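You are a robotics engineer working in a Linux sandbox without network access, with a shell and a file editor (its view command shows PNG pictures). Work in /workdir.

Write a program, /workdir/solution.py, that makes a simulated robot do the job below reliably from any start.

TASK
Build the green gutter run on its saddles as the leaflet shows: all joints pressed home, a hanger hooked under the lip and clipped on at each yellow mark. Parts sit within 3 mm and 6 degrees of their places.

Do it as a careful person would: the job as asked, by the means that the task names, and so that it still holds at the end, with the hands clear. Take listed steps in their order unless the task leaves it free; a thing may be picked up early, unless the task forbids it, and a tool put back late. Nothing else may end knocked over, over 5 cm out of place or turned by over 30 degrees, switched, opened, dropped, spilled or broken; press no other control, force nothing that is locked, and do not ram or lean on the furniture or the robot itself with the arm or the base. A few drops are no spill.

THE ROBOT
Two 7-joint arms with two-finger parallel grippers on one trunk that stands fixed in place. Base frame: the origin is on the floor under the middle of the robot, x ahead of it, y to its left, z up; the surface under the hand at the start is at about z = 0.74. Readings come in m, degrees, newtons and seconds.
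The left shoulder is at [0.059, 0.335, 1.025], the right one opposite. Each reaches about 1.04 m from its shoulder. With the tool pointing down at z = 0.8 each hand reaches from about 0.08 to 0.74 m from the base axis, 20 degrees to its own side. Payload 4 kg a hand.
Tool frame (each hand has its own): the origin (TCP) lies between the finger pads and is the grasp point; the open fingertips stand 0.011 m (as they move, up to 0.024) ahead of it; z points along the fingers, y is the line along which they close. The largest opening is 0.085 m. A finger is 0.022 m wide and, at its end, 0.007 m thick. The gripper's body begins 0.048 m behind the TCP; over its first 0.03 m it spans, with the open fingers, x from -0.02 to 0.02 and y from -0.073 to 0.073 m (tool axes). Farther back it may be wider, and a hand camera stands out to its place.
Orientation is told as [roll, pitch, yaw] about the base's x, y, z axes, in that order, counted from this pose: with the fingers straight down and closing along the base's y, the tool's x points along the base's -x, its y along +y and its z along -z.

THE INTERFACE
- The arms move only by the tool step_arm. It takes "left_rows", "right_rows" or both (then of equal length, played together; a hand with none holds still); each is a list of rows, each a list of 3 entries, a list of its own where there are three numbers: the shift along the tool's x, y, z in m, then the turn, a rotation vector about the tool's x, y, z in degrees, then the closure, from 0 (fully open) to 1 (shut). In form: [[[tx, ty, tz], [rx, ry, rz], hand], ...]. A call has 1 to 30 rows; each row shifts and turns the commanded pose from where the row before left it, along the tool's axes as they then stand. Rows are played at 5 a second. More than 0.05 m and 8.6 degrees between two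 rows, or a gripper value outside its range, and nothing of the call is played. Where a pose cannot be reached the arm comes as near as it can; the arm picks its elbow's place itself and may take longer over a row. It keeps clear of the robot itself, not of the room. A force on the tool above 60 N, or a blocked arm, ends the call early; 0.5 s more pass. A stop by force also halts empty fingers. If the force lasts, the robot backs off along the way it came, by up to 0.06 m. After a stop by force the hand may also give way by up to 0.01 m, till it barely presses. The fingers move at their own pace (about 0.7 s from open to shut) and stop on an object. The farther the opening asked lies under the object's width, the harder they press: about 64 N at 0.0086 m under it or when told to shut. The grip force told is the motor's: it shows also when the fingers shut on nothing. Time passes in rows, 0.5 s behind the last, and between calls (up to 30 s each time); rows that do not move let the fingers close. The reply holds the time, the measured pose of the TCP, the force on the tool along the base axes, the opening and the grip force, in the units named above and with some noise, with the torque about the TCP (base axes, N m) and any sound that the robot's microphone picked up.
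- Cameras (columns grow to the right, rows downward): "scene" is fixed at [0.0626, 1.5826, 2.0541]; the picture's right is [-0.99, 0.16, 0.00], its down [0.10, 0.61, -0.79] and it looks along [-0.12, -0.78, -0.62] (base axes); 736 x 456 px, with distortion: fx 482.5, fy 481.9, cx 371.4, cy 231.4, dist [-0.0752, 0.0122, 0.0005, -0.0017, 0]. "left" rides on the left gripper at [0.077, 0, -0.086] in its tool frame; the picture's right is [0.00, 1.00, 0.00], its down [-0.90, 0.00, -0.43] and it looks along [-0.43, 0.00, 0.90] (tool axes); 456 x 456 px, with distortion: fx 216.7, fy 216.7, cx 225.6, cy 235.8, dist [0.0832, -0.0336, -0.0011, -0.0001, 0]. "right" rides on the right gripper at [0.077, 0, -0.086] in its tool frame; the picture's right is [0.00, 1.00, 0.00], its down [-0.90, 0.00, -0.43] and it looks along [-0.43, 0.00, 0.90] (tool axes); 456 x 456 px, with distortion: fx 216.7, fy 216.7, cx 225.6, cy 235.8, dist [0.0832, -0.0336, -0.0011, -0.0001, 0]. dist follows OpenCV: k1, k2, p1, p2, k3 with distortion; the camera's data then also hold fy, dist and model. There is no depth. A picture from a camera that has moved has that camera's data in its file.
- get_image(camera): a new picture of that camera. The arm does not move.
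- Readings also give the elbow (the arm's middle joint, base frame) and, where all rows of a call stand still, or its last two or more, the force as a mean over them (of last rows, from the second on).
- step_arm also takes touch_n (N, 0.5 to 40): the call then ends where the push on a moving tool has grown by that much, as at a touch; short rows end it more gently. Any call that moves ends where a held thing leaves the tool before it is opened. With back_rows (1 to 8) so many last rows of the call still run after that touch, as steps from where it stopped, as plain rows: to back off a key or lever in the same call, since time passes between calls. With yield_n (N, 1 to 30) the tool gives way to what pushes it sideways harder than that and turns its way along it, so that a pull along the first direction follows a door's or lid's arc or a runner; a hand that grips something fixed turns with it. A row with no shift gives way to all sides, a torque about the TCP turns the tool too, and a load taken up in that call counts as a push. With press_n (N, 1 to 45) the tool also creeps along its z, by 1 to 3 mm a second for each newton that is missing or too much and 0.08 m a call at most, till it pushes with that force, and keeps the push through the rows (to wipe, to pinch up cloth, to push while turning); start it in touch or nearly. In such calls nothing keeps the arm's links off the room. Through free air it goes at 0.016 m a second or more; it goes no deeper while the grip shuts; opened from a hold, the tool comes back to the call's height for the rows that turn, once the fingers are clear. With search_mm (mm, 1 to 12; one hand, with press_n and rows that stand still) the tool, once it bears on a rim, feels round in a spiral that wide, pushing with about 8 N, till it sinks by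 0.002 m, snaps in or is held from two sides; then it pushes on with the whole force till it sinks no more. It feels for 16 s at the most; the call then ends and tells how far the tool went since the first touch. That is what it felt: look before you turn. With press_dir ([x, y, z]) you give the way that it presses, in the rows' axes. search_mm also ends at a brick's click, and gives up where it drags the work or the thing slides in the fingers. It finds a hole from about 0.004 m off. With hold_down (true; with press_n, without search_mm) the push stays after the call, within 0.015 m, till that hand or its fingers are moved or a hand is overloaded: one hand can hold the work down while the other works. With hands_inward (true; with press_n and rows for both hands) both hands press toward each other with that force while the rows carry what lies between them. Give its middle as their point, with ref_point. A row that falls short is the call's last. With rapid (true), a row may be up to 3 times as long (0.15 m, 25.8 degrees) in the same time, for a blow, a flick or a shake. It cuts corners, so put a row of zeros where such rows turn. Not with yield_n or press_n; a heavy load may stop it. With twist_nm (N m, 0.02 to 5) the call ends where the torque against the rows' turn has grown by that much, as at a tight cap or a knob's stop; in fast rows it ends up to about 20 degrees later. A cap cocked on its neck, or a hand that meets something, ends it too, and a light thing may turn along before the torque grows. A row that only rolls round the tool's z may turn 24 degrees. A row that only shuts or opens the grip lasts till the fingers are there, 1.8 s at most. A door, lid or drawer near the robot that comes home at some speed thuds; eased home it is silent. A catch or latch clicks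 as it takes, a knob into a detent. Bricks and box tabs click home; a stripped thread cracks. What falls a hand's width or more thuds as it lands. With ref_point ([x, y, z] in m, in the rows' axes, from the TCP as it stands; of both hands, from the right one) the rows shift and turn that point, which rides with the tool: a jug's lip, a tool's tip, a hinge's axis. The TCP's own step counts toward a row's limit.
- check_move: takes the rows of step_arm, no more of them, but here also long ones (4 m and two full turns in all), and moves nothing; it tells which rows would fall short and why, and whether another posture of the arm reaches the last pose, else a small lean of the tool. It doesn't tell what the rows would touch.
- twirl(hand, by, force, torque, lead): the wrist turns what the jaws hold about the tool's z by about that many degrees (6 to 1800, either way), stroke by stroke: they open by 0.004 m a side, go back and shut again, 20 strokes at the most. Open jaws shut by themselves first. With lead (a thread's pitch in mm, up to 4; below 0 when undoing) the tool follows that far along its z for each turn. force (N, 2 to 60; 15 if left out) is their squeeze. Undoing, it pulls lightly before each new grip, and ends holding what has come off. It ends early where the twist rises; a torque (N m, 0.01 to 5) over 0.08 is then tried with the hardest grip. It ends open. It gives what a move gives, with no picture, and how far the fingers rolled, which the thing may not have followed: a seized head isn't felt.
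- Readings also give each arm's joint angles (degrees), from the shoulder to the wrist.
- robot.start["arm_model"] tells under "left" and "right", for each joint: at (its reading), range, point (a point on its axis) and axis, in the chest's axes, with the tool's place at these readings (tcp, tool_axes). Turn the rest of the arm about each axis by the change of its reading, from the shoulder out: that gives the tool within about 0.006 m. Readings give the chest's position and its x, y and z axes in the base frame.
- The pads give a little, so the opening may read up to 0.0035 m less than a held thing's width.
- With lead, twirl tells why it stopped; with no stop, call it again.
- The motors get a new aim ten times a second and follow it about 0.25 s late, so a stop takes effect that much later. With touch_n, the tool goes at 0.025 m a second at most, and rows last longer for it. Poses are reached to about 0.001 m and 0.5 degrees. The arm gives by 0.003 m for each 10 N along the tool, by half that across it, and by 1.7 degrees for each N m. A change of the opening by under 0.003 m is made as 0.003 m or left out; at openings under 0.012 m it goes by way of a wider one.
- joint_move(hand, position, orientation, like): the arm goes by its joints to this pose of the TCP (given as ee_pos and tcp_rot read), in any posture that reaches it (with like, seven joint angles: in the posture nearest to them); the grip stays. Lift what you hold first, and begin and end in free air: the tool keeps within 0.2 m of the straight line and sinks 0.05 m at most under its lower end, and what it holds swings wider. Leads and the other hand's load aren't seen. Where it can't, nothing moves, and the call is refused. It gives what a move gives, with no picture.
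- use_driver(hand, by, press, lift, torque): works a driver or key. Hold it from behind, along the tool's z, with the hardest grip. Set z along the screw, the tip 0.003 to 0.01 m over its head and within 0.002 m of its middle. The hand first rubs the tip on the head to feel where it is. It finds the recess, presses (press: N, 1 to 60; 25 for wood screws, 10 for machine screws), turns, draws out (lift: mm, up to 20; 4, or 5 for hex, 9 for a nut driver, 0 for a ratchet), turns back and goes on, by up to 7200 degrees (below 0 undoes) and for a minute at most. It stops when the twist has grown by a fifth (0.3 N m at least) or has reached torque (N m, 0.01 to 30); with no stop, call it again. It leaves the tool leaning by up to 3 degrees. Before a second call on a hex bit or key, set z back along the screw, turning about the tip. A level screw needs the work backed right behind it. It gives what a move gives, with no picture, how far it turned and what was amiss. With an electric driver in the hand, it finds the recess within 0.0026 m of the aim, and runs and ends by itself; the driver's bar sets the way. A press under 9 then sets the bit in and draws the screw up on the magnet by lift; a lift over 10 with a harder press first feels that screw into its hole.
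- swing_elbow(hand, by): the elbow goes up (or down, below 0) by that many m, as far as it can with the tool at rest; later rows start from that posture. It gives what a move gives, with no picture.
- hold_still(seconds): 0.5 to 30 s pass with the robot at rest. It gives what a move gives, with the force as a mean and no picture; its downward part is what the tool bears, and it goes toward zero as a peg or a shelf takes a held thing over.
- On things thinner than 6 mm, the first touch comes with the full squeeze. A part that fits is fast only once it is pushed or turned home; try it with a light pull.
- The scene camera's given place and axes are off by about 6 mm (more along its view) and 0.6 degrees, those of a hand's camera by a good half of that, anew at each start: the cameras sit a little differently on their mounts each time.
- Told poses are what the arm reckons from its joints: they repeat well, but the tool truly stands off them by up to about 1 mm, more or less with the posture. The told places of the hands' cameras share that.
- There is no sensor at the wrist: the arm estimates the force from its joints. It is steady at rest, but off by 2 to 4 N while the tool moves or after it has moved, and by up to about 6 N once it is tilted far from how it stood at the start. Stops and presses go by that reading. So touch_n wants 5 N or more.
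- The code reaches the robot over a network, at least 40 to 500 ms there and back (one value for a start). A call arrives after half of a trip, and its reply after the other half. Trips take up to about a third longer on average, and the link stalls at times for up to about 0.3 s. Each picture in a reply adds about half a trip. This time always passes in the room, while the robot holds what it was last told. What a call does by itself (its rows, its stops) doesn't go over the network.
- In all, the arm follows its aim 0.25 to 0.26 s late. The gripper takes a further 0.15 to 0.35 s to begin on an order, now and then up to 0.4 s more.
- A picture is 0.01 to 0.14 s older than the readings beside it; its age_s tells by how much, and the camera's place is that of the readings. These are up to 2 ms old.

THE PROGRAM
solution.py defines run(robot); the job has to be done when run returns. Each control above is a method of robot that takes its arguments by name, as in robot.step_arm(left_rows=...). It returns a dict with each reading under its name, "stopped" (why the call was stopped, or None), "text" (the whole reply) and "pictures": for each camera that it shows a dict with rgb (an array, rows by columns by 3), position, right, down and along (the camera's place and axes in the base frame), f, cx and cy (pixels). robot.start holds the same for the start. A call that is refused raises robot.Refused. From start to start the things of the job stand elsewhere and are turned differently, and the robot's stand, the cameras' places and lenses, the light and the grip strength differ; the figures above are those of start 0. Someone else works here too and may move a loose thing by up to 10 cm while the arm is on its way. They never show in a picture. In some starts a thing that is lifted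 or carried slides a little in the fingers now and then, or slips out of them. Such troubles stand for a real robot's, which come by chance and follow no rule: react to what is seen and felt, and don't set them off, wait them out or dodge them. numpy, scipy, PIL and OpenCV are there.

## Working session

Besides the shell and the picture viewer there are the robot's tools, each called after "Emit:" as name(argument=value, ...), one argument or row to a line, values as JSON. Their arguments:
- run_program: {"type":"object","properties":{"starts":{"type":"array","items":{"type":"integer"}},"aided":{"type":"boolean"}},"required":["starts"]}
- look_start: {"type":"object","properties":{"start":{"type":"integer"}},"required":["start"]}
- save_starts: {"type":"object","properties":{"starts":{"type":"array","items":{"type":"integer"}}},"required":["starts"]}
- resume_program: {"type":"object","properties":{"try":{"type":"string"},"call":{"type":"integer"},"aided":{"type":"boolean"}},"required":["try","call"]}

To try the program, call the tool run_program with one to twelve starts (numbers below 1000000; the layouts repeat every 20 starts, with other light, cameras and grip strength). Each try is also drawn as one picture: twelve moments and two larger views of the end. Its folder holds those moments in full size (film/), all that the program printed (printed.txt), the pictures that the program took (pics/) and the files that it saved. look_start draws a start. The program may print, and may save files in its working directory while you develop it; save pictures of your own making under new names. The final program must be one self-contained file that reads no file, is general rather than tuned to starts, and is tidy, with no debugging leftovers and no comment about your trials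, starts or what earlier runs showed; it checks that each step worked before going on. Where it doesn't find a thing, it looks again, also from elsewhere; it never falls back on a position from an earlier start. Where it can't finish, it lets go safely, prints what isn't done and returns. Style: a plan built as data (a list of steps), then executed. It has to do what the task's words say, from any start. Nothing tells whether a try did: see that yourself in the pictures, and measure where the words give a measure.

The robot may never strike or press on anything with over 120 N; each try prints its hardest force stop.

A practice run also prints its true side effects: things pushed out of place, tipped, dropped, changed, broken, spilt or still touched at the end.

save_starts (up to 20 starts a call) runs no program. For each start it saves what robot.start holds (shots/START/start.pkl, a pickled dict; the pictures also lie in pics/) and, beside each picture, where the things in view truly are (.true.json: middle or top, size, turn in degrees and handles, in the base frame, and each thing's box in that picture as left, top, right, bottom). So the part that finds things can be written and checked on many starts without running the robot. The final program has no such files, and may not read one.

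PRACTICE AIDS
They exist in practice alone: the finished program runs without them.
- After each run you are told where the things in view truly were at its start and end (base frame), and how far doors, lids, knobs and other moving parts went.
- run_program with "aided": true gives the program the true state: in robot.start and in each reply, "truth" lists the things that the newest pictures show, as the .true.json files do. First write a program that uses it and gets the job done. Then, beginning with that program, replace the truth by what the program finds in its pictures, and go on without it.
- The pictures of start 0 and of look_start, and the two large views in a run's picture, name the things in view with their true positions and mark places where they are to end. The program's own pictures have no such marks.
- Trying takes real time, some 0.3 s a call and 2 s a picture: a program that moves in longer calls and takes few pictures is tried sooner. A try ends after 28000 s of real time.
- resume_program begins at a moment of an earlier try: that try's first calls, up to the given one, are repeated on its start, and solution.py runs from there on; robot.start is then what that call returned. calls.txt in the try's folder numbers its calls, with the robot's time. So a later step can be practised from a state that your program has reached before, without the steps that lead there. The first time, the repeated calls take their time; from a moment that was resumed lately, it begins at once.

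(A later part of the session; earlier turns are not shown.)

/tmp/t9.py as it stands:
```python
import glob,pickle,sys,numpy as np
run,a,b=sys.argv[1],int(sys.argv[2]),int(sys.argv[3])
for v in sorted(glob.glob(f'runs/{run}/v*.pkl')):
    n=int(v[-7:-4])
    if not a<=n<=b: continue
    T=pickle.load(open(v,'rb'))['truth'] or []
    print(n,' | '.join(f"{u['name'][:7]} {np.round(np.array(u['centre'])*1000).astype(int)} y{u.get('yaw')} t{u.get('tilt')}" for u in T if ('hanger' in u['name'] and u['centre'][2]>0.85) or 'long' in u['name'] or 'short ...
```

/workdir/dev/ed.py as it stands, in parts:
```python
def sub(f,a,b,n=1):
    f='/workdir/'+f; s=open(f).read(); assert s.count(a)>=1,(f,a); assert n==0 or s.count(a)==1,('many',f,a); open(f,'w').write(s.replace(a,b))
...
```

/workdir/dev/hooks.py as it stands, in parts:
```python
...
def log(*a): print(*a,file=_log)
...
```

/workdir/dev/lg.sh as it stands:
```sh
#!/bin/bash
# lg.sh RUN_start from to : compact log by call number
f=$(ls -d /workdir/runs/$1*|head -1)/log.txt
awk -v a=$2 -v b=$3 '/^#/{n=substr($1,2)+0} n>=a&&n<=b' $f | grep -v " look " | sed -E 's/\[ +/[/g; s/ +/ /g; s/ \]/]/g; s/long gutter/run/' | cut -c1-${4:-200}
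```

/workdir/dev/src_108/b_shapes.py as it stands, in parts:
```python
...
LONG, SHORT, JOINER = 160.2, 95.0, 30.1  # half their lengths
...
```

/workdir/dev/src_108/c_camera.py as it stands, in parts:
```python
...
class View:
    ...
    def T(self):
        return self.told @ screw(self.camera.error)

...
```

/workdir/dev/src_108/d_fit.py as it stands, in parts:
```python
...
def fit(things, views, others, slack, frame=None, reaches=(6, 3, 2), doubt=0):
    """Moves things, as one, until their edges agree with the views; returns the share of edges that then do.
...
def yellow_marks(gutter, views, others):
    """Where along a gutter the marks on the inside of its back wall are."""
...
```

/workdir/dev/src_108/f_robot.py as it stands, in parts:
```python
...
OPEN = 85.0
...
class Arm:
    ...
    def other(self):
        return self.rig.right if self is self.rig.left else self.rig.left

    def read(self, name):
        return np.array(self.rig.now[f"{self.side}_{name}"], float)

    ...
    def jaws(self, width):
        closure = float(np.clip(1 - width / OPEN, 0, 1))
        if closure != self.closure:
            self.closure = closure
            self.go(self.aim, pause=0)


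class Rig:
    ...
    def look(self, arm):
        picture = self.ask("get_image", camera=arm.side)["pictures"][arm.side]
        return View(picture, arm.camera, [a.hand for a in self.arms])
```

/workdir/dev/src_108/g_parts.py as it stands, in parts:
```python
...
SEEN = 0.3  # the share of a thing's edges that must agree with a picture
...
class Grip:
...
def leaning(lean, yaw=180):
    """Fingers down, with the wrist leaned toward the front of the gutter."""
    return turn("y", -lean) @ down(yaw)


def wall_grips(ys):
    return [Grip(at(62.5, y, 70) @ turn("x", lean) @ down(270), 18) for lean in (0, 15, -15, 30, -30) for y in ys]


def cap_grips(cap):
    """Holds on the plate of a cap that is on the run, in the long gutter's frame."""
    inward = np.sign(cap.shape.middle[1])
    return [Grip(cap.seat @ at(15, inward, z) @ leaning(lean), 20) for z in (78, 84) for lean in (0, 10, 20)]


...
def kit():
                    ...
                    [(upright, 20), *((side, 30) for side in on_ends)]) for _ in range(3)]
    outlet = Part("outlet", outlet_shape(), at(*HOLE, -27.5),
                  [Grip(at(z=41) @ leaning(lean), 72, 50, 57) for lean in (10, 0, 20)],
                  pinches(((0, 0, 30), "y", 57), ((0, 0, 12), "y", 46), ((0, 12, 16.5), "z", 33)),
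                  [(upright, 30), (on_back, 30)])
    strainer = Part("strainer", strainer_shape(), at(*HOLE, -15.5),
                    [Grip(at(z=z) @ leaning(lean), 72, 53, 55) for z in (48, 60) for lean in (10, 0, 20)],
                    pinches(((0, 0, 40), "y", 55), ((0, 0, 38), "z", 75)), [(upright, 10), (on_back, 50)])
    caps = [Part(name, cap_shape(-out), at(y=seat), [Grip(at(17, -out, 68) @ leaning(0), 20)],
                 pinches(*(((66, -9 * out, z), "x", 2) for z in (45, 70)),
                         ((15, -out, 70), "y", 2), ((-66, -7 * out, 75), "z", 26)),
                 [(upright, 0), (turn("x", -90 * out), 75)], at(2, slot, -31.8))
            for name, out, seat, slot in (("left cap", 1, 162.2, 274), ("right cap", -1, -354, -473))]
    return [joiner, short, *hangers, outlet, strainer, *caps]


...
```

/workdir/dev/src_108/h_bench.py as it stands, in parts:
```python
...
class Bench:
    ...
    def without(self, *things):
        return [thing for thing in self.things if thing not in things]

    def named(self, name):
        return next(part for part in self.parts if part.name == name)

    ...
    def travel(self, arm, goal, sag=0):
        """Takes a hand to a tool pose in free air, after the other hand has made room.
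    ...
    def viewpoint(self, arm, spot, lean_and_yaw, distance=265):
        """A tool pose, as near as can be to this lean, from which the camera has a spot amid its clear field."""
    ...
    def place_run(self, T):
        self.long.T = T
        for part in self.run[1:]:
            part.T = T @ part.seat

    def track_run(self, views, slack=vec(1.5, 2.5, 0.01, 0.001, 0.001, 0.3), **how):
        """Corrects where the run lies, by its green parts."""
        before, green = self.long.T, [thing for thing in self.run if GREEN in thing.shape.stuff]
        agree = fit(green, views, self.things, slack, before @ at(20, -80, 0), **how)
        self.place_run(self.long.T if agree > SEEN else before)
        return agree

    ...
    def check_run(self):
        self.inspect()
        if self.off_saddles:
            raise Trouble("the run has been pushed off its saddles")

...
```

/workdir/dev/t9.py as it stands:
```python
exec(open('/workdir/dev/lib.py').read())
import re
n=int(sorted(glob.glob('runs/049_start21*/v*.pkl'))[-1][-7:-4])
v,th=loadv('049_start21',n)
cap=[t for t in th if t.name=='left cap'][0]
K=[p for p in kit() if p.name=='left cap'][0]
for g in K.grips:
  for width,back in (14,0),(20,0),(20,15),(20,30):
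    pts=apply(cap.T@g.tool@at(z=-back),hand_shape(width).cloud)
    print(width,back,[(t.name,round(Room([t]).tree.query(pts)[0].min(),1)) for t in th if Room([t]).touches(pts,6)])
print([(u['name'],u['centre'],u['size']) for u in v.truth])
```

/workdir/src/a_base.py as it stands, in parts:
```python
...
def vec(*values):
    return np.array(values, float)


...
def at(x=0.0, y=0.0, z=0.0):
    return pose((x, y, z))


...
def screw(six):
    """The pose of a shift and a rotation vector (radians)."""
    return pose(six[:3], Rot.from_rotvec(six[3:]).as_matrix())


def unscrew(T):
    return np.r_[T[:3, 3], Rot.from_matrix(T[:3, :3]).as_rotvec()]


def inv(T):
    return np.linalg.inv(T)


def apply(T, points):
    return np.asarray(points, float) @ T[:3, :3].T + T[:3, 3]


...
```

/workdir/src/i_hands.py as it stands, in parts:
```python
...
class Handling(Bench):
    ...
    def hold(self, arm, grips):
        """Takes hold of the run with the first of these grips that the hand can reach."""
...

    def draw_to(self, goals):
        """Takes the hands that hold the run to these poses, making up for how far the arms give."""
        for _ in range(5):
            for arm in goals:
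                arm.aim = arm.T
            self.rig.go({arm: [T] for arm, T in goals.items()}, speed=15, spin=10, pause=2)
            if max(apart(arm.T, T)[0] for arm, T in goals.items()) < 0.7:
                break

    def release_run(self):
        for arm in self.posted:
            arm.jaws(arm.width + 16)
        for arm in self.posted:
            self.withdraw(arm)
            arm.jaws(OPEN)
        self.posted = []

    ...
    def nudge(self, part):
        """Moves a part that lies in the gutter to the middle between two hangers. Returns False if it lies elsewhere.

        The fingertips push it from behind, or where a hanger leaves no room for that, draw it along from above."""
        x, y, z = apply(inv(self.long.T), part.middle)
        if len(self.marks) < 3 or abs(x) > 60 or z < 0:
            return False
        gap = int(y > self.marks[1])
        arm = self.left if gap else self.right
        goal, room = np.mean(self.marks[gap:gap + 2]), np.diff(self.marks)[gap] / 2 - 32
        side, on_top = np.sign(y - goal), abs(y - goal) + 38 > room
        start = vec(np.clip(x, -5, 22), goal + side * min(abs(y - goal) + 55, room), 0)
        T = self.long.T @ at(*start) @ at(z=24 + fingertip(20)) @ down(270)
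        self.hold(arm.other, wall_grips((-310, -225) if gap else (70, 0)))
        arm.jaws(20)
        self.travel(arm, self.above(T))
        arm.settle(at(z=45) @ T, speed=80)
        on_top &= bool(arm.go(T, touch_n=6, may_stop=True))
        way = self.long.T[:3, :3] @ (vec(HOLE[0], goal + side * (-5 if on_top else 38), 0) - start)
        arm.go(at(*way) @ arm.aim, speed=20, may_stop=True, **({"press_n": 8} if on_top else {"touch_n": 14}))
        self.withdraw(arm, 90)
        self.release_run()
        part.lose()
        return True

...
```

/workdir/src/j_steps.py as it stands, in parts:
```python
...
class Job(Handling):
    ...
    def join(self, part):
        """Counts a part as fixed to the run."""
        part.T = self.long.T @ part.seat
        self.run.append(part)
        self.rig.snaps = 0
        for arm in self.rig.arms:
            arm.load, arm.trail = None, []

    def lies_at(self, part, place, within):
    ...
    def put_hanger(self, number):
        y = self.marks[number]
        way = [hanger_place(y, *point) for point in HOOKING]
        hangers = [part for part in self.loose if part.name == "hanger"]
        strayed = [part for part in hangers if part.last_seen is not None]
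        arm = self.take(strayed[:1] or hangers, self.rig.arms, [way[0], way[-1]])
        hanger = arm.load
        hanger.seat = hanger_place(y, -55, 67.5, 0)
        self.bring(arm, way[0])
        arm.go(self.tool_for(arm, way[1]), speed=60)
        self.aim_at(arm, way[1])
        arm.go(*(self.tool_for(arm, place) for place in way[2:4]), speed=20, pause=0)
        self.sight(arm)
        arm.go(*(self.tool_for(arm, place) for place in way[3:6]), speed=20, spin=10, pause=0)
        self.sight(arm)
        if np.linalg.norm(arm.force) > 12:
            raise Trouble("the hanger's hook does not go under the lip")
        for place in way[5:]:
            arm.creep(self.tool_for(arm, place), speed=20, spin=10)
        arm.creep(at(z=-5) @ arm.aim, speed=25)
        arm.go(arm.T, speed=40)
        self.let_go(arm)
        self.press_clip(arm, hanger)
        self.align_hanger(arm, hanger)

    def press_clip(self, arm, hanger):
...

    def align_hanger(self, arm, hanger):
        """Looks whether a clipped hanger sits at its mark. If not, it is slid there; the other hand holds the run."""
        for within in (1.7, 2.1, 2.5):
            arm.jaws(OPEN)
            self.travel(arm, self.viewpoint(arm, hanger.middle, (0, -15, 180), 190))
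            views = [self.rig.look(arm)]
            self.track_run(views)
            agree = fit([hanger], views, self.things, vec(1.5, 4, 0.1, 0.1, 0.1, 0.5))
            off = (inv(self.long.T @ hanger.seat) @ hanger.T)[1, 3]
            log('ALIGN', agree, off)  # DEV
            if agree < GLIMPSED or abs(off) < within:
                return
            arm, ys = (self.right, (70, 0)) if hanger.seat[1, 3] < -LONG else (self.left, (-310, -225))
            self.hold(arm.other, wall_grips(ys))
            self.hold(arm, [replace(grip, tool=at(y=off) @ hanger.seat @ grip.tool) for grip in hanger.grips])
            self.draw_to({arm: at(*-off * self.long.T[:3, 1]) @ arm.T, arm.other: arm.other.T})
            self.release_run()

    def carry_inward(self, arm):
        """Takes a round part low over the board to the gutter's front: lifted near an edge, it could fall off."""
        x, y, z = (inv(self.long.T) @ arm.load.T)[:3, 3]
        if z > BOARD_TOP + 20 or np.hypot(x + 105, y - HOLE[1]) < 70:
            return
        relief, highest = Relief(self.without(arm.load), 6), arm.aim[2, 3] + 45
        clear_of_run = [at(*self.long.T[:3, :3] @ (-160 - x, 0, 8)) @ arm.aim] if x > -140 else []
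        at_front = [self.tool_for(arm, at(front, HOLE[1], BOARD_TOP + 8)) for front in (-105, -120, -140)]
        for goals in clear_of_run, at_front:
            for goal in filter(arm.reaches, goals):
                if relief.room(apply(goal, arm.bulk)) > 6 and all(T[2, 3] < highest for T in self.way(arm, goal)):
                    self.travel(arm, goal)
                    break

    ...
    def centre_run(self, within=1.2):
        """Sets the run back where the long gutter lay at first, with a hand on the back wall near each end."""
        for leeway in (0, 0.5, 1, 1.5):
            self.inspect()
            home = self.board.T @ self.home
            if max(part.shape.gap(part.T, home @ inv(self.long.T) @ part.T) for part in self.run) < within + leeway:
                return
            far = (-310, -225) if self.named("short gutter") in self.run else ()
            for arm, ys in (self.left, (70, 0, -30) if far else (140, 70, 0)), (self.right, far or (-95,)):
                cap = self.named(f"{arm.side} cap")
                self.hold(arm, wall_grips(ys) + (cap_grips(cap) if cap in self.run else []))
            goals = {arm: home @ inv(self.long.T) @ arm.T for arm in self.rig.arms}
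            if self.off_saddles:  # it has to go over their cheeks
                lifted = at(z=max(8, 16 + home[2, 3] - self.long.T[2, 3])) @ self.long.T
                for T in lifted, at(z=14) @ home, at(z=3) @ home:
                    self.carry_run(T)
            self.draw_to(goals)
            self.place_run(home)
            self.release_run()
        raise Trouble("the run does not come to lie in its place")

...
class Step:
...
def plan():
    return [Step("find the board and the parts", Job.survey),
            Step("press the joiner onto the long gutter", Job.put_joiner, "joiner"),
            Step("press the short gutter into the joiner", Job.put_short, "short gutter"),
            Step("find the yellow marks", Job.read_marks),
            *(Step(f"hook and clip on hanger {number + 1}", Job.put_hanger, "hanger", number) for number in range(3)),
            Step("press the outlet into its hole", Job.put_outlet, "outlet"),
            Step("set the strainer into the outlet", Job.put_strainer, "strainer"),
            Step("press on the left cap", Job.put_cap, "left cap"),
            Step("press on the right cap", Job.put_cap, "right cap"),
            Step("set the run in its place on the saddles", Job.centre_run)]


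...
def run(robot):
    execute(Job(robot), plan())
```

```bash
cd /workdir; cat > /tmp/e.py <<'E'
exec(open('dev/ed.py').read())
sub('src/j_steps.py','''        self.align_hanger(arm, hanger)
''','''        self.align_hanger(hanger)
''')
sub('src/j_steps.py','''    def align_hanger(self, arm, hanger):
        """Looks whether a clipped hanger sits at its mark. If not, it is slid there; the other hand holds the run."""
        for within''','''    def align_hanger(self, hanger):
        """Looks whether a clipped hanger sits at its mark. If not, it is slid there; the other hand holds the run."""
        arm = self.right if hanger.seat[1, 3] < -LONG else self.left
        for within''')
sub('src/j_steps.py','''            arm, ys = (self.right, (70, 0)) if hanger.seat[1, 3] < -LONG else (self.left, (-310, -225))
            self.hold(arm.other, wall_grips(ys))
''','''            self.hold_run(arm.other)
''')
sub('src/j_steps.py','''    def carry_inward(self, arm):''','''    def align_hangers(self):
        """The hands have worked close by the hangers since these were clipped on."""
        self.check_run()
        for hanger in (part for part in self.run if part.name == "hanger"):
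            self.align_hanger(hanger)

    def carry_inward(self, arm):''')
sub('src/j_steps.py','''            far = (-310, -225) if self.named("short gutter") in self.run else ()
            for arm, ys in (self.left, (70, 0, -30) if far else (140, 70, 0)), (self.right, far or (-95,)):
                cap = self.named(f"{arm.side} cap")
                self.hold(arm, wall_grips(ys) + (cap_grips(cap) if cap in self.run else []))
''','''            for arm in self.rig.arms:
                self.hold_run(arm)
''')
sub('src/i_hands.py','''    def draw_to(self, goals):''','''    def hold_run(self, arm):
        """Takes hold of the run toward the hand's own end: by the back wall, or else by the cap."""
        whole, cap = self.named("short gutter") in self.run, self.named(f"{arm.side} cap")
        left_ys, right_ys = ((70, 0, -30), (-310, -225)) if whole else ((140, 70, 0), (-95,))
        grips = wall_grips(left_ys if arm is self.left else right_ys)
        self.hold(arm, grips + (cap_grips(cap) if cap in self.run else []))

    def draw_to(self, goals):''')
sub('src/i_hands.py','''        self.hold(arm.other, wall_grips((-310, -225) if gap else (70, 0)))
''','''        self.hold_run(arm.other)
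''')
sub('src/j_steps.py','''            Step("set the run in its place''','''            Step("see that each hanger sits at its mark", Job.align_hangers),
            Step("set the run in its place''')
sub('src/g_parts.py','''Grip(at(17, -out, 68) @ leaning(0), 20)''','''Grip(at(17, -out, 70) @ leaning(0), 20)''')
E
python3 /tmp/e.py; grep -n "=== " runs/113_start674/log.txt | tail -3; cat > /tmp/x4.py <<'E'
def prepare(job,todo):
    H=sorted([p for p in job.run if p.name=='hanger'],key=lambda p:p.seat[1,3])
    H[0].seat=at(y=-2.5)@H[0].seat; H[1].seat=at(y=3.5)@H[1].seat; job.place_run(job.long.T)
E
dev/mkres.sh 113_start674 450 2 /tmp/x4.py
```

```text
541:=== press on the left cap (state 380)
581:=== press on the right cap (state 412)
627:=== set the run in its place on the saddles (state 450)
```

Emit:
resume_program(
  try="113_start674",
  call=450,
  aided=true,
)

```text
start 674: the program ran to its end; ended at 970 s after 93 calls; force stops 0; side effects: none; picture: runs/114_start674/film.png
truly, at the start (base frame, m): long green gutter middle [0.57, 0.1, 0.833], turned -90.0 degrees; hidden hanger middle [0.407, 0.09, 0.773], turned -90.0 degrees; hidden hanger middle [0.407, 0.015, 0.773], turned -90.0 degrees; hidden hanger middle [0.407, -0.06, 0.773], turned -90.0 degrees; wire leaf strainer middle [0.336, 0.33, 0.789], turned 131.0 degrees; green slip joiner middle [0.407, -0.156, 0.799], turned 0.0 degrees; short green gutter middle [0.407, -0.33, 0.797], turned 0.0 degrees; green left-hand end cap middle [0.572, 0.368, 0.8], turned -180.0 degrees; green right-hand end cap middle [0.572, -0.365, 0.8], turned 0.0 degrees; drop outlet middle [0.45, 0.236, 0.768], turned -51.0 degrees; gutter kit board middle [0.5, 0.0, 0.768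], turned -90.0 degrees; orange crew t-shirt middle [0.833, -0.302, 0.784], its own corners (two of the hem, then the upper outer ends) [[0.927, -0.294, 0.743], [0.823, -0.321, 0.742], [0.914, -0.173, 0.752], [0.902, -0.362, 0.741]], the middle of its top edge [0.723, -0.27, 0.744], 12% lying open
truly, at the end (base frame, m): long green gutter middle [0.57, 0.1, 0.833], turned -90.0 degrees; hidden hanger middle [0.573, 0.213, 0.871], turned -90.0 degrees; hidden hanger middle [0.573, 0.031, 0.871], turned -90.0 degrees; hidden hanger middle [0.573, -0.165, 0.87], turned -90.0 degrees; wire leaf strainer middle [0.592, 0.121, 0.81], turned -150.0 degrees; green slip joiner middle [0.57, -0.061, 0.831], turned 0.0 degrees; short green gutter middle [0.57, -0.158, 0.833], turned 0.0 degrees; green left-hand end cap middle [0.57, 0.255, 0.831], turned -180.0 degrees; green right-hand end cap middle [0.57, -0.248, 0.831], turned 0.0 degrees; drop outlet middle [0.592, 0.12, 0.777], turned -52.0 degrees; clip middle [0.637, -0.165, 0.871], turned to -1.6 degrees (shut -6.0, open 25.0); clip middle [0.637, 0.031, 0.872], turned to -3.9 degrees (shut -6.0, open 25.0); gutter kit board middle [0.5, 0.0, 0.768], turned -90.0 degrees; orange crew t-shirt middle [0.833, -0.302, 0.784], its own corners (two of the hem, then the upper outer ends) [[0.927, -0.294, 0.743], [0.823, -0.321, 0.742], [0.914, -0.173, 0.752], [0.902, -0.362, 0.741]], the middle of its top edge [0.723, -0.27, 0.744], 12% lying open; gutter leaflet middle [0.924, 0.112, 0.873], turned -74.0 degrees
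truly, parts that move: clip turns from -6 (shut) to 25 (open) degrees: -3.9 at the start, -3.9 to -1.6 on the way, -3.9 at the end; clip turns from -6 (shut) to 25 (open) degrees: -1.5 at the start, -1.5 to -1.5 on the way, -1.5 at the end; clip turns from -6 (shut) to 25 (open) degrees: -3.9 at the start, -3.9 to -3.9 on the way, -3.9 at the end; clip turns from -6 (shut) to 25 (open) degrees: -1.5 at the start, -1.6 to -1.5 on the way, -1.6 at the end; clip turns from -6 (shut) to 25 (open) degrees: -3.9 at the start, -3.9 to -3.9 on the way, -3.9 at the end; clip turns from -6 (shut) to 25 (open) degrees: -2.7 at the start, -2.7 to -2.7 on the way, -2.7 at the end; clip turns from -6 (shut) to 25 (open) degrees: -1.8 at the start, -1.8 to -1.8 on the way, -1.8 at the end; clip turns from -6 (shut) to 25 (open) degrees: -1.8 at the start, -1.8 to -1.6 on the way, -1.6 at the end
the gutter run is built
```

```bash
cd /workdir; grep marks runs/113_start674/log.txt | tail -1 | cut -c1-60; dev/lg.sh 114_start674 450 545 150 | awk '/ALIGN|fit|===|w2[0-9]\./' | cut -c1-150; python3 /tmp/t9.py 114_start674 450 545 | cut -c1-150 | uniq -f1
```

```text
marks [-264.   -74.3  115. ] level 750.930215676282 [array([
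 fit 0.75 n836 board [-69.3 -100. -20.6] [0. 0. 0.] moved[0.2 0.1 0.] 
 fit 0.58 n1055 run [2.7 3.4 43.7] [0. 0. -0.3] moved[1.6 0.9 -0.] err[0.7 0.4 -1.3] y-90.0 t0
 fit 0.63 n256 run [2.6 5.1 43.7] [0. 0. -0.3] moved[-0.1 1.6 -0.] err[0.6 2.1 -1.3] y-90.0 t0
 fit 0.50 n163 hanger [4.4 -259.5 80.] [-0. -0. -0.2] moved[-0.4 2. 0.] err[0.4 1.5 -2.] y-90.0 t0
ALIGN 0.4969031823424218 1.9594308758237275
#469 [849] R[9.5 -259.9 89.1][-0. -15. 179.9] F[-2 1 0] w21.9 d0.6 
#470 [851] L[64.5 75.2 68.6][-0.2 0. 269.7] F[-1 -1 0] w2.4 d0.5 R[9.2 -260.5 89.][-0. -15. 179.9] F[1 3 0] w21.9 d1.4 
#471 [852] L[64.5 75.1 68.6][-0.2 0. 269.7] F[-1 -2 0] w2.4 d0.6 R[9.3 -260.8 89.][0.1 -15. 180.] F[0 4 0] w21.9 d1.1 
#472 [853] L[64.5 75.1 68.6][-0.2 0. 269.7] F[-1 -2 0] w2.4 d0.6 R[9.3 -261.2 88.9][0.1 -15.1 180.1] F[1 5 0] w21.9 d0.7 
#473 [854] L[64.5 75.1 68.6][-0.2 0. 269.6] F[-1 -4 0] w2.4 d0.6 R[9.3 -261.6 88.9][0.1 -15.1 180.1] F[1 5 0] w21.9 d0.4 
 fit 0.64 n260 run [1.6 1.7 43.7] [0. 0. -0.1] moved[-1. -3.4 0.] err[0.6 2.7 -1.3] y-90.0 t0
 fit 0.46 n162 hanger [4.1 -263.9 80.] [0. -0. -0.1] moved[-0.5 0.9 0.] err[1.1 2.1 -2.] y-90.0 t0
ALIGN 0.45856332258937793 0.935559900529995
 fit 0.54 n216 run [1.7 -0.1 43.7] [0. 0. -0.2] moved[0.1 -1.8 0.] err[0.7 0.9 -1.3] y-90.0 t0
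 fit 0.43 n163 hanger [4.4 -74.8 80.] [0. -0. -0.2] moved[-0.5 -3.8 0.] err[0.4 -0.8 -3.] y-90.0 t1
ALIGN 0.4308759960299218 -3.847440573858698
#496 [898] L[8.7 -74.1 88.9][0.1 -14.8 180.2] F[-1 -2 0] w21.9 d1.0 
#497 [899] L[8.7 -72.1 88.9][-0.1 -14.8 179.9] F[-1 -2 0] w21.9 d1.8 R[62.8 -310.1 69.][-0.3 0. 269.9] F[0 1 0] w2.4 d1.0 
#498 [900] L[8.5 -70.6 88.9][-0.1 -14.7 179.9] F[-1 -3 0] w21.9 d0.4 R[62.8 -309.7 68.9][-0.3 0. 269.9] F[0 1 0] w2.4 d1.3 
#499 [902] L[8.6 -69.7 89.1][0.1 -15. 180.4] F[0 -2 -1] w21.9 d0.6 R[62.7 -309.8 69.][-0.3 -0.1 269.9] F[0 3 0] w2.4 d1.3 
#500 [903] L[8.7 -69.4 89.1][0.1 -14.9 180.4] F[0 -2 0] w21.9 d0.9 R[62.8 -309.9 69.][-0.3 -0.1 269.9] F[0 4 0] w2.4 d1.2 
#501 [904] L[9.3 -70.1 89.1][-0. -14.8 180.2] F[-1 -1 0] w21.9 d0.6 R[63. -311.2 68.9][-0.2 0. 269.8] F[-1 5 1] w2.4 d0.4 
 fit 0.52 n216 run [2.6 0. 43.7] [0. 0. -0.4] moved[0.9 0.2 0.] err[0.6 1. -1.3] y-90.0 t0
 fit 0.36 n163 hanger [5.1 -69.8 80.] [-0. -0. -0.4] moved[-0.5 1. 0.] err[0.1 -0.8 -3.] y-90.0 t1
ALIGN 0.3586722118268953 0.9720709087443069
 fit 0.64 n234 run [2.7 -1.9 43.7] [0. 0. -0.4] moved[0.1 -1.9 -0.] err[0.7 -0.9 -1.3] y-90.0 t0
 fit 0.39 n163 hanger [6.5 111.9 80.] [0. -0. -0.4] moved[-0.4 -1.2 0.] err[0.5 -0.1 -3.] y-90.0 t1
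ALIGN 0.39184497523371586 -1.1570115554456493
=== set the run in its place on the saddles (state 512)
 fit 0.71 n891 board [-69.5 -100.3 -20.6] [0. 0. -0.] moved[-0.2 -0.3 0.] 
 fit 0.56 n1063 run [2.7 -1. 43.7] [0. 0. -0.4] moved[1.7 0.9 -0.] err[0.7 -0. -1.3] y-90.0 t0
 fit 0.70 n893 board [-69.4 -100.2 -20.6] [0. 0. 0.] moved[0. 0. 0.] 
 fit 0.57 n1063 run [0.6 -0.2 43.7] [0. 0. 0.] moved[-0.4 -0.2 -0.] err[0.6 -0.2 -1.3] y-90.0 t0
452 long gr [572 103 833] y-90.0 t0 | hidden  [576 216 871] y-90.0 t1 | hidden  [575  30 871] y-90.0 t1 | hidden  [ 574 -161  870] y-90.0 t0 | short g
481 long gr [571  99 833] y-90.0 t0 | hidden  [574 212 871] y-90.0 t1 | hidden  [574  26 871] y-90.0 t1 | hidden  [ 573 -166  870] y-90.0 t0 | short g
510 long gr [572  99 833] y-90.0 t0 | hidden  [576 212 871] y-90.0 t1 | hidden  [575  31 871] y-90.0 t1 | hidden  [ 573 -166  870] y-90.0 t0 | short g
539 long gr [570 100 833] y-90.0 t0 | hidden  [573 213 871] y-90.0 t1 | hidden  [573  31 871] y-90.0 t1 | hidden  [ 573 -165  870] y-90.0 t0 | short g
```

```bash
cd /workdir; dev/lg.sh 114_start674 457 481 170 | cut -c1-170
```

```text
#457 [828] R[-31.2 -339.7 200.1][-0.3 0.1 180.3] F[-2 1 0] w85.2 d0.2 
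#458 [830] R[-69.1 -263.1 165.8][-0. -15.1 179.9] F[-1 0 -2] w85.2 d0.7 
 fit 0.63 n256 run [2.6 5.1 43.7] [0. 0. -0.3] moved[-0.1 1.6 -0.] err[0.6 2.1 -1.3] y-90.0 t0
 fit 0.50 n163 hanger [4.4 -259.5 80.] [-0. -0. -0.2] moved[-0.4 2. 0.] err[0.4 1.5 -2.] y-90.0 t0
ALIGN 0.4969031823424218 1.9594308758237275
--- hold ['left'] real 842
#460 [832] L[-33.1 59.7 199.7][0.2 -0.2 179.9] F[-1 -2 1] w18.0 d0.3 
#461 [836] L[64.5 75.6 114.6][0.3 -0.1 270.] F[-1 -2 0] w18.0 d1.1 
#462 [837] L[65.1 74.7 116.9][-0.2 -0. 270.] F[-1 0 -1] w18.0 d0.4 
#463 [839] L[64.5 75.6 68.4][-0.2 0. 269.5] F[-1 0 0] w18.0 d1.0 
#464 [841] L[64.7 75.7 68.6][-0.2 0. 269.7] F[0 0 0] w2.4 d1.0 
--- hold ['right'] real 851
#465 [842] R[-68.9 -263.1 165.8][-0. -15.1 179.9] F[0 0 -2] w39.9 d0.2 
#466 [844] R[-1.9 -259.3 133.1][-0. -15.1 179.9] F[-2 0 -2] w39.9 d0.7 
#467 [845] R[-3.4 -259.2 136.2][-0.2 -15.1 179.4] F[-3 0 -2] w39.9 d0.5 
#468 [848] R[9.5 -259.6 89.3][-0. -15. 179.9] F[-1 1 0] w39.9 d0.4 
#469 [849] R[9.5 -259.9 89.1][-0. -15. 179.9] F[-2 1 0] w21.9 d0.6 
#470 [851] L[64.5 75.2 68.6][-0.2 0. 269.7] F[-1 -1 0] w2.4 d0.5 R[9.2 -260.5 89.][-0. -15. 179.9] F[1 3 0] w21.9 d1.4 
#471 [852] L[64.5 75.1 68.6][-0.2 0. 269.7] F[-1 -2 0] w2.4 d0.6 R[9.3 -260.8 89.][0.1 -15. 180.] F[0 4 0] w21.9 d1.1 
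#472 [853] L[64.5 75.1 68.6][-0.2 0. 269.7] F[-1 -2 0] w2.4 d0.6 R[9.3 -261.2 88.9][0.1 -15.1 180.1] F[1 5 0] w21.9 d0.7 
#473 [854] L[64.5 75.1 68.6][-0.2 0. 269.6] F[-1 -4 0] w2.4 d0.6 R[9.3 -261.6 88.9][0.1 -15.1 180.1] F[1 5 0] w21.9 d0.4 
#474 [855] L[65. 77.3 68.7][-0. 0. 269.4] F[-1 -1 1] w18.0 d1.7 
#475 [856] R[9.7 -264.7 89.1][-0.2 -15.1 179.4] F[-1 1 -1] w37.6 d2.8 
#476 [858] L[65. 77.2 139.1][-0. 0. 269.4] F[0 0 0] w18.0 d0.4 
#477 [860] L[64.9 77.1 138.8][-0. 0. 269.3] F[0 0 0] w85.2 d0.3 
#478 [861] R[-8.4 -264.7 156.5][-0.2 -15.1 179.4] F[0 -1 -2] w37.6 d0.3 
#479 [862] R[-8.4 -264.6 156.6][-0.2 -15.1 179.4] F[0 -1 -2] w84.8 d0.1 
#480 [864] R[-69. -259.2 167.3][-0.1 -14.6 180.3] F[0 1 -2] w84.8 d1.3 
 fit 0.64 n260 run [1.6 1.7 43.7] [0. 0. -0.1] moved[-1. -3.4 0.] err[0.6 2.7 -1.3] y-90.0 t0
 fit 0.46 n162 hanger [4.1 -263.9 80.] [0. -0. -0.1] moved[-0.5 0.9 0.] err[1.1 2.1 -2.] y-90.0 t0
ALIGN 0.45856332258937793 0.935559900529995
```

```bash
cd /workdir; python3 - <<'E'
s=open('src/j_steps.py').read()
a=s.index('    def align_hanger(self, hanger):'); b=s.index('    def align_hangers(self):')
s=s[:a]+'''    def off_mark(self, arm, hanger):
        """How far along the run a hanger sits from its mark, which shows under it from either side."""
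        gutter, offs = self.long if hanger.seat[1, 3] > -LONG else self.named("short gutter"), []
        arm.jaws(OPEN)
        for lean in (-28, 28):
            self.travel(arm, self.viewpoint(arm, apply(hanger.T, (45, 0, 0)), (lean, -30, 180), 190))
            views = [self.rig.look(arm)]
            self.track_run(views)
            if fit([hanger], views, self.things, vec(1.5, 4, 0.1, 0.1, 0.1, 0.5)) > SEEN:
                y = (inv(gutter.T) @ hanger.T)[1, 3]
                offs += [y - mark for mark in yellow_marks(gutter, views, self.without(gutter)) if abs(y - mark) < 20]
        log('ALIGN', np.array(offs))  # DEV
        return np.mean(offs) if offs else 0.0

    def align_hanger(self, hanger):
        """Slides a clipped hanger that sits off its mark along the run, which the other hand holds."""
        arm = self.right if hanger.seat[1, 3] < -LONG else self.left
        for within in (1.7, 2.1, 2.5):
            off = self.off_mark(arm, hanger)
            if abs(off) < within:
                return
            self.hold(arm, [replace(grip, tool=at(y=off) @ hanger.seat @ grip.tool) for grip in hanger.grips])
            self.hold_run(arm.other)
            self.draw_to({arm: at(*-off * self.long.T[:3, 1]) @ arm.T, arm.other: arm.other.T}, 0.4)
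            self.release_run()

'''+s[b:]
s=s.replace("self.draw_to(goals)","self.draw_to(goals, 0.7)")
open('src/j_steps.py','w').write(s)
s=open('src/i_hands.py').read()
s=s.replace("def draw_to(self, goals):","def draw_to(self, goals, within):").replace("for arm, T in goals.items()) < 0.7:","for arm, T in goals.items()) < within:")
open('src/i_hands.py','w').write(s)
E
cat > /tmp/x5.py <<'E'
def prepare(job,todo):
    H=sorted([p for p in job.run if p.name=='hanger'],key=lambda p:p.seat[1,3])
    om=Job.off_mark; bias={id(h):b for h,b in zip(H,(2.5,-3,0))}
    def act(job):
        job.check_run()
        Job.off_mark=lambda self,arm,h: om(self,arm,h)+bias[id(h)]
        for h in H: job.align_hanger(h)
        Job.off_mark=om; log('=== true')
    return [Step('x',act),*todo]
E
dev/mkres.sh 113_start674 450 2 /tmp/x5.py
```

```text
(no output)
```

Emit:
resume_program(
  try="113_start674",
  call=450,
  aided=true,
)

```text
start 674: the program ran to its end; ended at 941 s after 86 calls; force stops 0; side effects: none; picture: runs/115_start674/film.png
truly, at the start (base frame, m): long green gutter middle [0.57, 0.1, 0.833], turned -90.0 degrees; hidden hanger middle [0.407, 0.09, 0.773], turned -90.0 degrees; hidden hanger middle [0.407, 0.015, 0.773], turned -90.0 degrees; hidden hanger middle [0.407, -0.06, 0.773], turned -90.0 degrees; wire leaf strainer middle [0.336, 0.33, 0.789], turned 131.0 degrees; green slip joiner middle [0.407, -0.156, 0.799], turned 0.0 degrees; short green gutter middle [0.407, -0.33, 0.797], turned 0.0 degrees; green left-hand end cap middle [0.572, 0.368, 0.8], turned -180.0 degrees; green right-hand end cap middle [0.572, -0.365, 0.8], turned 0.0 degrees; drop outlet middle [0.45, 0.236, 0.768], turned -51.0 degrees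; gutter kit board middle [0.5, 0.0, 0.768], turned -90.0 degrees; orange crew t-shirt middle [0.833, -0.302, 0.784], its own corners (two of the hem, then the upper outer ends) [[0.927, -0.294, 0.743], [0.823, -0.321, 0.742], [0.914, -0.173, 0.752], [0.902, -0.362, 0.741]], the middle of its top edge [0.723, -0.27, 0.744], 12% lying open
truly, at the end (base frame, m): long green gutter middle [0.572, 0.103, 0.833], turned -90.0 degrees; hidden hanger middle [0.576, 0.216, 0.871], turned -90.0 degrees; hidden hanger middle [0.575, 0.03, 0.871], turned -90.0 degrees; hidden hanger middle [0.574, -0.161, 0.87], turned -90.0 degrees; wire leaf strainer middle [0.594, 0.124, 0.81], turned -151.0 degrees; green slip joiner middle [0.572, -0.058, 0.831], turned 0.0 degrees; short green gutter middle [0.571, -0.154, 0.833], turned 0.0 degrees; green left-hand end cap middle [0.573, 0.259, 0.831], turned 180.0 degrees; green right-hand end cap middle [0.571, -0.245, 0.831], turned 0.0 degrees; drop outlet middle [0.594, 0.123, 0.777], turned -53.0 degrees; gutter kit board middle [0.5, 0.0, 0.768], turned -90.0 degrees; clip middle [0.638, 0.029, 0.872], turned to -3.9 degrees (shut -6.0, open 25.0); clip middle [0.639, 0.216, 0.872], turned to -3.9 degrees (shut -6.0, open 25.0); orange crew t-shirt middle [0.833, -0.302, 0.784], its own corners (two of the hem, then the upper outer ends) [[0.927, -0.294, 0.743], [0.823, -0.321, 0.742], [0.914, -0.173, 0.752], [0.902, -0.362, 0.741]], the middle of its top edge [0.723, -0.27, 0.744], 12% lying open
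truly, parts that move: clip turns from -6 (shut) to 25 (open) degrees: -3.9 at the start, -3.9 to -1.5 on the way, -1.5 at the end; clip turns from -6 (shut) to 25 (open) degrees: -3.9 at the start, -3.9 to -3.9 on the way, -3.9 at the end; clip turns from -6 (shut) to 25 (open) degrees: -3.9 at the start, -3.9 to -3.9 on the way, -3.9 at the end; clip turns from -6 (shut) to 25 (open) degrees: -1.5 at the start, -1.5 to -1.5 on the way, -1.5 at the end
x: the right hand finds no hold on the run
x: the right hand finds no hold on the run
x: the right hand finds no hold on the run
x: the right hand finds no hold on the run
x: the right hand finds no hold on the run
not done: x; see that each hanger sits at its mark; set the run in its place on the saddles
```

```bash
cd /workdir; cat > /tmp/e.py <<'E'
exec(open('dev/ed.py').read())
sub('src/j_steps.py','''            self.hold(arm, [replace(grip, tool=at(y=off) @ hanger.seat @ grip.tool) for grip in hanger.grips])
''','''            hanger.T = self.long.T @ at(y=off) @ hanger.seat
            self.hold(arm, [replace(grip, tool=inv(self.long.T) @ hanger.T @ grip.tool) for grip in hanger.grips])
''')
E
python3 /tmp/e.py; grep ALIGN runs/115_start674/log.txt | tr '\n' ' '; dev/mkres.sh 113_start674 450 2 /tmp/x5.py
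```

```text
ALIGN [0.5 1.3] ALIGN [0.5 1.1] ALIGN [0.4 1.2] ALIGN [0.4 1.2] ALIGN [0.1 1.1] 
```

Emit:
resume_program(
  try="113_start674",
  call=450,
  aided=true,
)

```text
start 674: the program ran to its end; ended at 1193 s after 204 calls; force stops 0; side effects: none; picture: runs/116_start674/film.png
truly, at the start (base frame, m): long green gutter middle [0.57, 0.1, 0.833], turned -90.0 degrees; hidden hanger middle [0.407, 0.09, 0.773], turned -90.0 degrees; hidden hanger middle [0.407, 0.015, 0.773], turned -90.0 degrees; hidden hanger middle [0.407, -0.06, 0.773], turned -90.0 degrees; wire leaf strainer middle [0.336, 0.33, 0.789], turned 131.0 degrees; green slip joiner middle [0.407, -0.156, 0.799], turned 0.0 degrees; short green gutter middle [0.407, -0.33, 0.797], turned 0.0 degrees; green left-hand end cap middle [0.572, 0.368, 0.8], turned -180.0 degrees; green right-hand end cap middle [0.572, -0.365, 0.8], turned 0.0 degrees; drop outlet middle [0.45, 0.236, 0.768], turned -51.0 degrees; gutter kit board middle [0.5, 0.0, 0.768], turned -90.0 degrees; orange crew t-shirt middle [0.833, -0.302, 0.784], its own corners (two of the hem, then the upper outer ends) [[0.927, -0.294, 0.743], [0.823, -0.321, 0.742], [0.914, -0.173, 0.752], [0.902, -0.362, 0.741]], the middle of its top edge [0.723, -0.27, 0.744], 12% lying open
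truly, at the end (base frame, m): long green gutter middle [0.57, 0.099, 0.833], turned -90.0 degrees; hidden hanger middle [0.573, 0.215, 0.871], turned -90.0 degrees; hidden hanger middle [0.573, 0.025, 0.871], turned -90.0 degrees; hidden hanger middle [0.573, -0.163, 0.87], turned -90.0 degrees; wire leaf strainer middle [0.592, 0.12, 0.81], turned -150.0 degrees; green slip joiner middle [0.57, -0.062, 0.831], turned 0.0 degrees; short green gutter middle [0.57, -0.159, 0.833], turned 0.0 degrees; green left-hand end cap middle [0.57, 0.254, 0.831], turned -180.0 degrees; green right-hand end cap middle [0.57, -0.249, 0.831], turned 0.0 degrees; drop outlet middle [0.592, 0.119, 0.777], turned -52.0 degrees; clip middle [0.637, 0.215, 0.872], turned to -3.9 degrees (shut -6.0, open 25.0); clip middle [0.637, -0.163, 0.87], turned to -1.3 degrees (shut -6.0, open 25.0); clip middle [0.637, 0.026, 0.872], turned to -3.9 degrees (shut -6.0, open 25.0); gutter kit board middle [0.5, 0.0, 0.768], turned -90.0 degrees; orange crew t-shirt middle [0.833, -0.302, 0.784], its own corners (two of the hem, then the upper outer ends) [[0.927, -0.294, 0.743], [0.823, -0.321, 0.742], [0.914, -0.173, 0.752], [0.902, -0.362, 0.741]], the middle of its top edge [0.723, -0.27, 0.744], 12% lying open; gutter leaflet middle [0.924, 0.112, 0.873], turned -74.0 degrees
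truly, parts that move: clip turns from -6 (shut) to 25 (open) degrees: -3.9 at the start, -3.9 to -1.3 on the way, -1.3 at the end; clip turns from -6 (shut) to 25 (open) degrees: -3.9 at the start, -3.9 to -3.9 on the way, -3.9 at the end; clip turns from -6 (shut) to 25 (open) degrees: -3.9 at the start, -3.9 to -3.9 on the way, -3.9 at the end; clip turns from -6 (shut) to 25 (open) degrees: -1.5 at the start, -1.5 to -1.5 on the way, -1.5 at the end; clip turns from -6 (shut) to 25 (open) degrees: -3.9 at the start, -3.9 to -3.9 on the way, -3.9 at the end; clip turns from -6 (shut) to 25 (open) degrees: -3.9 at the start, -3.9 to -3.9 on the way, -3.9 at the end; clip turns from -6 (shut) to 25 (open) degrees: -3.9 at the start, -3.9 to -3.9 on the way, -3.9 at the end; clip turns from -6 (shut) to 25 (open) degrees: -3.9 at the start, -3.9 to -3.9 on the way, -3.9 at the end
the gutter run is built
```

```bash
cd /workdir; dev/lg.sh 116_start674 450 700 190 | awk '/ALIGN|===|!!!|w21\.9.*w2\.|w2\..*w21\.9/' | cut -c1-150;  python3 /tmp/t9.py 116_start674 450 700 | awk '{print $1,$5,$12,$19,$27}' | uniq -f1 | tr '\n' ';'
```

```text
ALIGN [0.2 1.1]
#476 [868] L[64.7 74.5 68.6][0.1 0.1 269.9] F[0 -2 -1] w2.4 d1.3 R[9.1 -256.3 89.6][-0.2 -15.1 179.9] F[0 6 0] w21.9 d1.7 
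#477 [869] L[64.3 74.6 68.6][0.1 0.1 269.8] F[1 -4 -1] w2.4 d1.3 R[8.7 -256.8 89.4][-0.1 -15.1 180.1] F[0 8 0] w21.9 d1.1 
#478 [870] L[64.5 75.9 68.6][0.1 0.2 269.8] F[0 -4 -1] w2.4 d0.3 R[8.3 -257.9 89.3][-0.5 -15.1 179.6] F[1 7 0] w21.9 d0.4 
ALIGN [-2.5 -1.4]
ALIGN [0.8 2.2]
ALIGN [-3. -1.2]
#510 [932] L[10.1 123.9 89.4][-0.3 -14.8 179.9] F[0 -1 0] w21.9 d1.6 R[63.3 -300.4 68.5][-0.4 0. 269.8] F[0 0 0] w2.4 d0.1 
#511 [933] L[10.3 125.7 89.4][-0.4 -14.8 179.7] F[-1 -3 0] w21.9 d0.3 R[63.3 -300.4 68.5][-0.4 0. 269.8] F[0 0 0] w2.4 d0.1 
ALIGN [-0.3 1.4]
=== true
=== see that each hanger sits at its mark (state 521)
ALIGN [-2.5 -1.7]
#547 [1002] L[63.8 82.5 68.5][-0.4 0. 269.8] F[0 1 0] w2.4 d0.0 R[8.9 -252.5 89.9][-0.1 -14.9 180.] F[-1 0 1] w21.9 d1.7 
#548 [1003] L[63.8 82.6 68.5][-0.4 0. 269.8] F[0 1 0] w2.4 d0.1 R[8.9 -252.2 89.9][-0.2 -14.8 179.9] F[-1 -2 1] w21.9 d1.4 
#549 [1004] L[63.8 82.6 68.5][-0.4 0. 269.8] F[0 1 0] w2.4 d0.1 R[8.9 -249.8 90.][0.2 -14.9 180.] F[-1 -2 1] w21.9 d1.0 
#550 [1005] L[63.8 82.6 68.5][-0.4 0. 269.8] F[0 1 0] w2.4 d0.1 R[8.9 -249.7 90.][0.2 -14.8 180.] F[0 -1 0] w21.9 d1.1 
#551 [1006] L[63.7 82.5 68.6][-0.4 0. 269.8] F[0 1 0] w2.4 d0.1 R[8.7 -249.7 90.1][-0.2 -15. 180.3] F[0 1 0] w21.9 d1.1 
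ALIGN [2.4 4.1]
#576 [1054] L[63.4 83.7 68.2][0.1 0. 270.] F[0 -1 0] w2.4 d0.5 R[9. -248.6 90.3][0.3 -15. 179.8] F[1 6 -1] w21.9 d2.4 
#577 [1056] L[63.5 83.1 68.2][0.1 0. 270.] F[0 -2 0] w2.4 d1.1 R[8.9 -250. 90.3][-0.2 -15.1 179.8] F[0 7 0] w21.9 d1.0 
#578 [1057] L[63.5 83. 68.2][0.1 -0.1 270.] F[0 -3 0] w2.4 d1.2 R[8.9 -250.3 90.3][-0.1 -15.1 179.8] F[0 8 0] w21.9 d0.7 
#579 [1058] L[63.5 83. 68.1][0.1 0. 270.] F[1 -4 0] w2.4 d1.2 R[8.8 -251.1 90.2][0.1 -14.9 179.7] F[0 8 0] w21.9 d0.2 
#580 [1059] L[63.5 83.1 68.2][0. -0.1 270.1] F[0 -6 0] w2.4 d1.1 R[8.9 -251.2 90.2][0.1 -14.9 179.7] F[0 8 0] w21.9 d0.3 
ALIGN [2.8 3.8]
#605 [1109] L[63. 83.4 69.][0. -0.4 270.2] F[0 0 0] w2.4 d0.1 R[10.1 -248.1 89.7][0.2 -15.5 180.4] F[-1 5 1] w21.9 d2.9 
#606 [1110] L[63.2 82.7 69.][0. -0.4 270.2] F[0 -1 0] w2.4 d0.7 R[10. -249.2 89.9][0. -15.3 180.5] F[0 6 -1] w21.9 d1.8 
#607 [1112] L[63.2 82.5 69.][0. -0.4 270.2] F[0 -2 0] w2.4 d0.9 R[9.9 -251.6 89.8][0. -15.5 180.1] F[0 6 0] w21.9 d0.7 
#608 [1113] L[63.1 82.5 69.][0. -0.5 270.1] F[1 -3 0] w2.4 d0.9 R[9.8 -251.7 89.8][-0.3 -15.6 180.1] F[0 5 1] w21.9 d0.8 
#609 [1114] L[63.3 82.7 68.8][0. -0.4 270.2] F[2 -4 0] w2.4 d0.8 R[11.1 -251.8 89.6][-0.1 -15.4 180.2] F[-1 4 2] w21.9 d1.2 
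ALIGN [0.5 2.5]
ALIGN [-0.6 1.6]
=== set the run in its place on the saddles (state 624)
452 103 216 30 -161;487 110 224 37 -157;519 110 226 37 -157;560 111 226 37 -151;589 110 226 37 -151;618 110 226 37 -152;650 99 215 25 -163;
```

```bash
cd /workdir; grep -E "fit .* hanger|ALIGN" runs/116_start674/log.txt | sed -E 's/.*err\[ *([^ ]+) +([^ ]+) .*/\2/' | tr '\n' ' '; echo; grep -E "fit .* (long gutter)" runs/116_start674/log.txt | sed -E 's/.*err\[ *([^ ]+) +([^ ]+) .*/\2/' | tr '\n' ' '; echo; for d in runs/113_*; do grep -B1 ALIGN $d/log.txt | grep fit | sed -E 's/.*err\[ *([^ ]+) +([^ ]+) .*/\2/' | tr '\n' ' '; echo -n "| "; done; echo; sed -n '/^def calibrate/,/^def /p' src/c_camera.py
```

```text
1. 2.5 ALIGN [0.2 1.1] 1.3 3. ALIGN [-2.5 -1.4] -1.5 0.2 ALIGN [0.8 2.2] -1.9 0. ALIGN [-3.  -1.2] -1.1 0.4 ALIGN [-0.3  1.4] 1. 2.5 ALIGN [-2.5 -1.7] 1.2 2.9 ALIGN [2.4 4.1] 0.8 2. ALIGN [2.8 3.8] -1.7 0.3 ALIGN [0.5 2.5] -1.7 0.7 ALIGN [-0.6  1.6] 
0.5 1.7 3.4 1.3 3.7 -1. 0.2 -0.9 -0.3 -0.8 -0.5 0.9 0.3 -25.7 -41.7 2.1 0.6 0.4 1.4 3.4 0.6 2.8 1.8 3.3 -0.8 0.5 -1.2 -0.3 1.7 -0. 
0.4 -1.1 -1.5 | -1.3 -1.4 -0.3 | -1.9 -1.7 -1.6 | 0.6 -0.1 0.6 | 0.1 0. 0.2 -0.3 | 1.9 -0.8 -0.4 | 
def calibrate(camera, views, grid, level):
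    """Finds the camera's error on its mount by making the board's grain agree between views.

    Returns the height of the board's top."""
    half = 12
    for reach in (9, 3, 2):
        grid[..., 2] = level
        maps, wide = [grain_map(view, grid) for view in views], half + reach
        clear = [cv2.erode(wood, np.ones((2 * half + 9,) * 2), borderValue=0) for _, wood in maps]
        pairs = []
        for a in range(len(views)):
            for b in range(a):
                for i, j in 10 * np.argwhere((clear[a] & clear[b])[wide:-wide:10, wide:-wide:10]) + wide:
                    found = best_shift(maps[a][0][i - half:i + half + 1, j - half:j + half + 1],
                                       maps[b][0][i - wide:i + wide + 1, j - wide:j + wide + 1])
                    if found:
                        moved = grid[i, j] + found[0] @ (grid[[1, 0], [0, 1]] - grid[0, 0])
                        pairs.append(((a, b), (views[a].pixels(grid[i, j]), views[b].pixels(moved)), found[1]))
        if len(pairs) < 40:
            raise Trouble("the board's grain is not seen well enough to calibrate a camera")
        owner, uv, weight = (np.array(column) for column in zip(*pairs))
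        axes = unit(grid[[1, 0], [0, 1]] - grid[0, 0])

        def misfit(x):
            camera.error, places = x[:6], np.zeros((len(pairs), 2, 3))
            for k in np.unique(owner):
                places[owner == k] = views[k].on_level(uv[owner == k], x[6])
            gaps = (places[:, 0] - places[:, 1]) @ axes.T
            return np.r_[np.einsum("nij,nj->ni", weight, gaps).ravel(), x[:3] * 0.03, x[3:6] * 15]

        x = least_squares(misfit, np.r_[camera.error, level], loss="cauchy", f_scale=reach / 8, x_scale="jac").x
        camera.error, level = x[:6], x[6]
    return level
```

```bash
cd /workdir; python3 - <<'E'
s=open('src/j_steps.py').read()
a=s.index('    def off_mark(self, arm, hanger):'); b=s.index('    def align_hangers(self):')
s=s[:a]+'''    def off_mark(self, arm, hanger):
        """How far along the run a hanger sits from its mark, which shows under it from either side."""
        gutter = self.long if hanger.seat[1, 3] > -LONG else self.named("short gutter")
        offs, runs = [], []
        arm.jaws(OPEN)
        for lean in (-28, 28):
            self.travel(arm, self.viewpoint(arm, apply(hanger.T, (45, 0, 0)), (lean, -30, 180), 190))
            views = [self.rig.look(arm)]
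            self.track_run(views)
            runs.append(self.long.T)
            if fit([hanger], views, self.things, vec(1.5, 4, 0.1, 0.1, 0.1, 0.5)) > SEEN:
                y = (inv(gutter.T) @ hanger.T)[1, 3]
                offs += [y - mark for mark in yellow_marks(gutter, views, self.without(gutter)) if abs(y - mark) < 20]
        self.place_run(runs[0] @ screw(unscrew(inv(runs[0]) @ runs[1]) / 2))
        log('ALIGN', np.array(offs))  # DEV
        return np.mean(offs) if offs else 0.0

    def align_hanger(self, hanger):
        """Slides a clipped hanger that sits off its mark along the run, which the other hand holds.

        The shutting fingers pull it aside by the camera's error, which shows in what a slide leaves over."""
        arm, offs = self.right if hanger.seat[1, 3] < -LONG else self.left, []
        for within in (2, 2, 2.2, 2.4, 2.6):
            offs.append(self.off_mark(arm, hanger))
            if abs(offs[-1]) < within:
                return
            place, by = at(y=offs[-1]) @ hanger.seat, offs[-1] + 0.7 * sum(offs[1:])
            hanger.T = self.long.T @ place
            self.hold_run(arm.other)
            self.hold(arm, [replace(grip, tool=place @ grip.tool) for grip in hanger.grips])
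            self.draw_to({arm: self.long.T @ at(y=-by) @ inv(self.long.T) @ arm.T, arm.other: arm.other.T}, 0.5)
            self.release_run()

'''+s[b:]
open('src/j_steps.py','w').write(s)
E
cat > /tmp/x5.py <<'E'
def prepare(job,todo):
    H=sorted([p for p in job.run if p.name=='hanger'],key=lambda p:p.seat[1,3])
    om=Job.off_mark; seats=[h.seat for h in H]; bias={id(h):b for h,b in zip(H,(4,-5,4))}
    def act(job):
        job.check_run()
        for h in H: h.seat=at(y=-bias[id(h)])@h.seat
        Job.off_mark=lambda self,arm,h: om(self,arm,h)+bias[id(h)]
        for h in H: job.align_hanger(h)
        Job.off_mark=om; log('=== true')
        for h,s in zip(H,seats): h.seat=s
    return [Step('x',act),*todo]
E
dev/mkres.sh 113_start674 450 2 /tmp/x5.py
```

```text
(no output)
```

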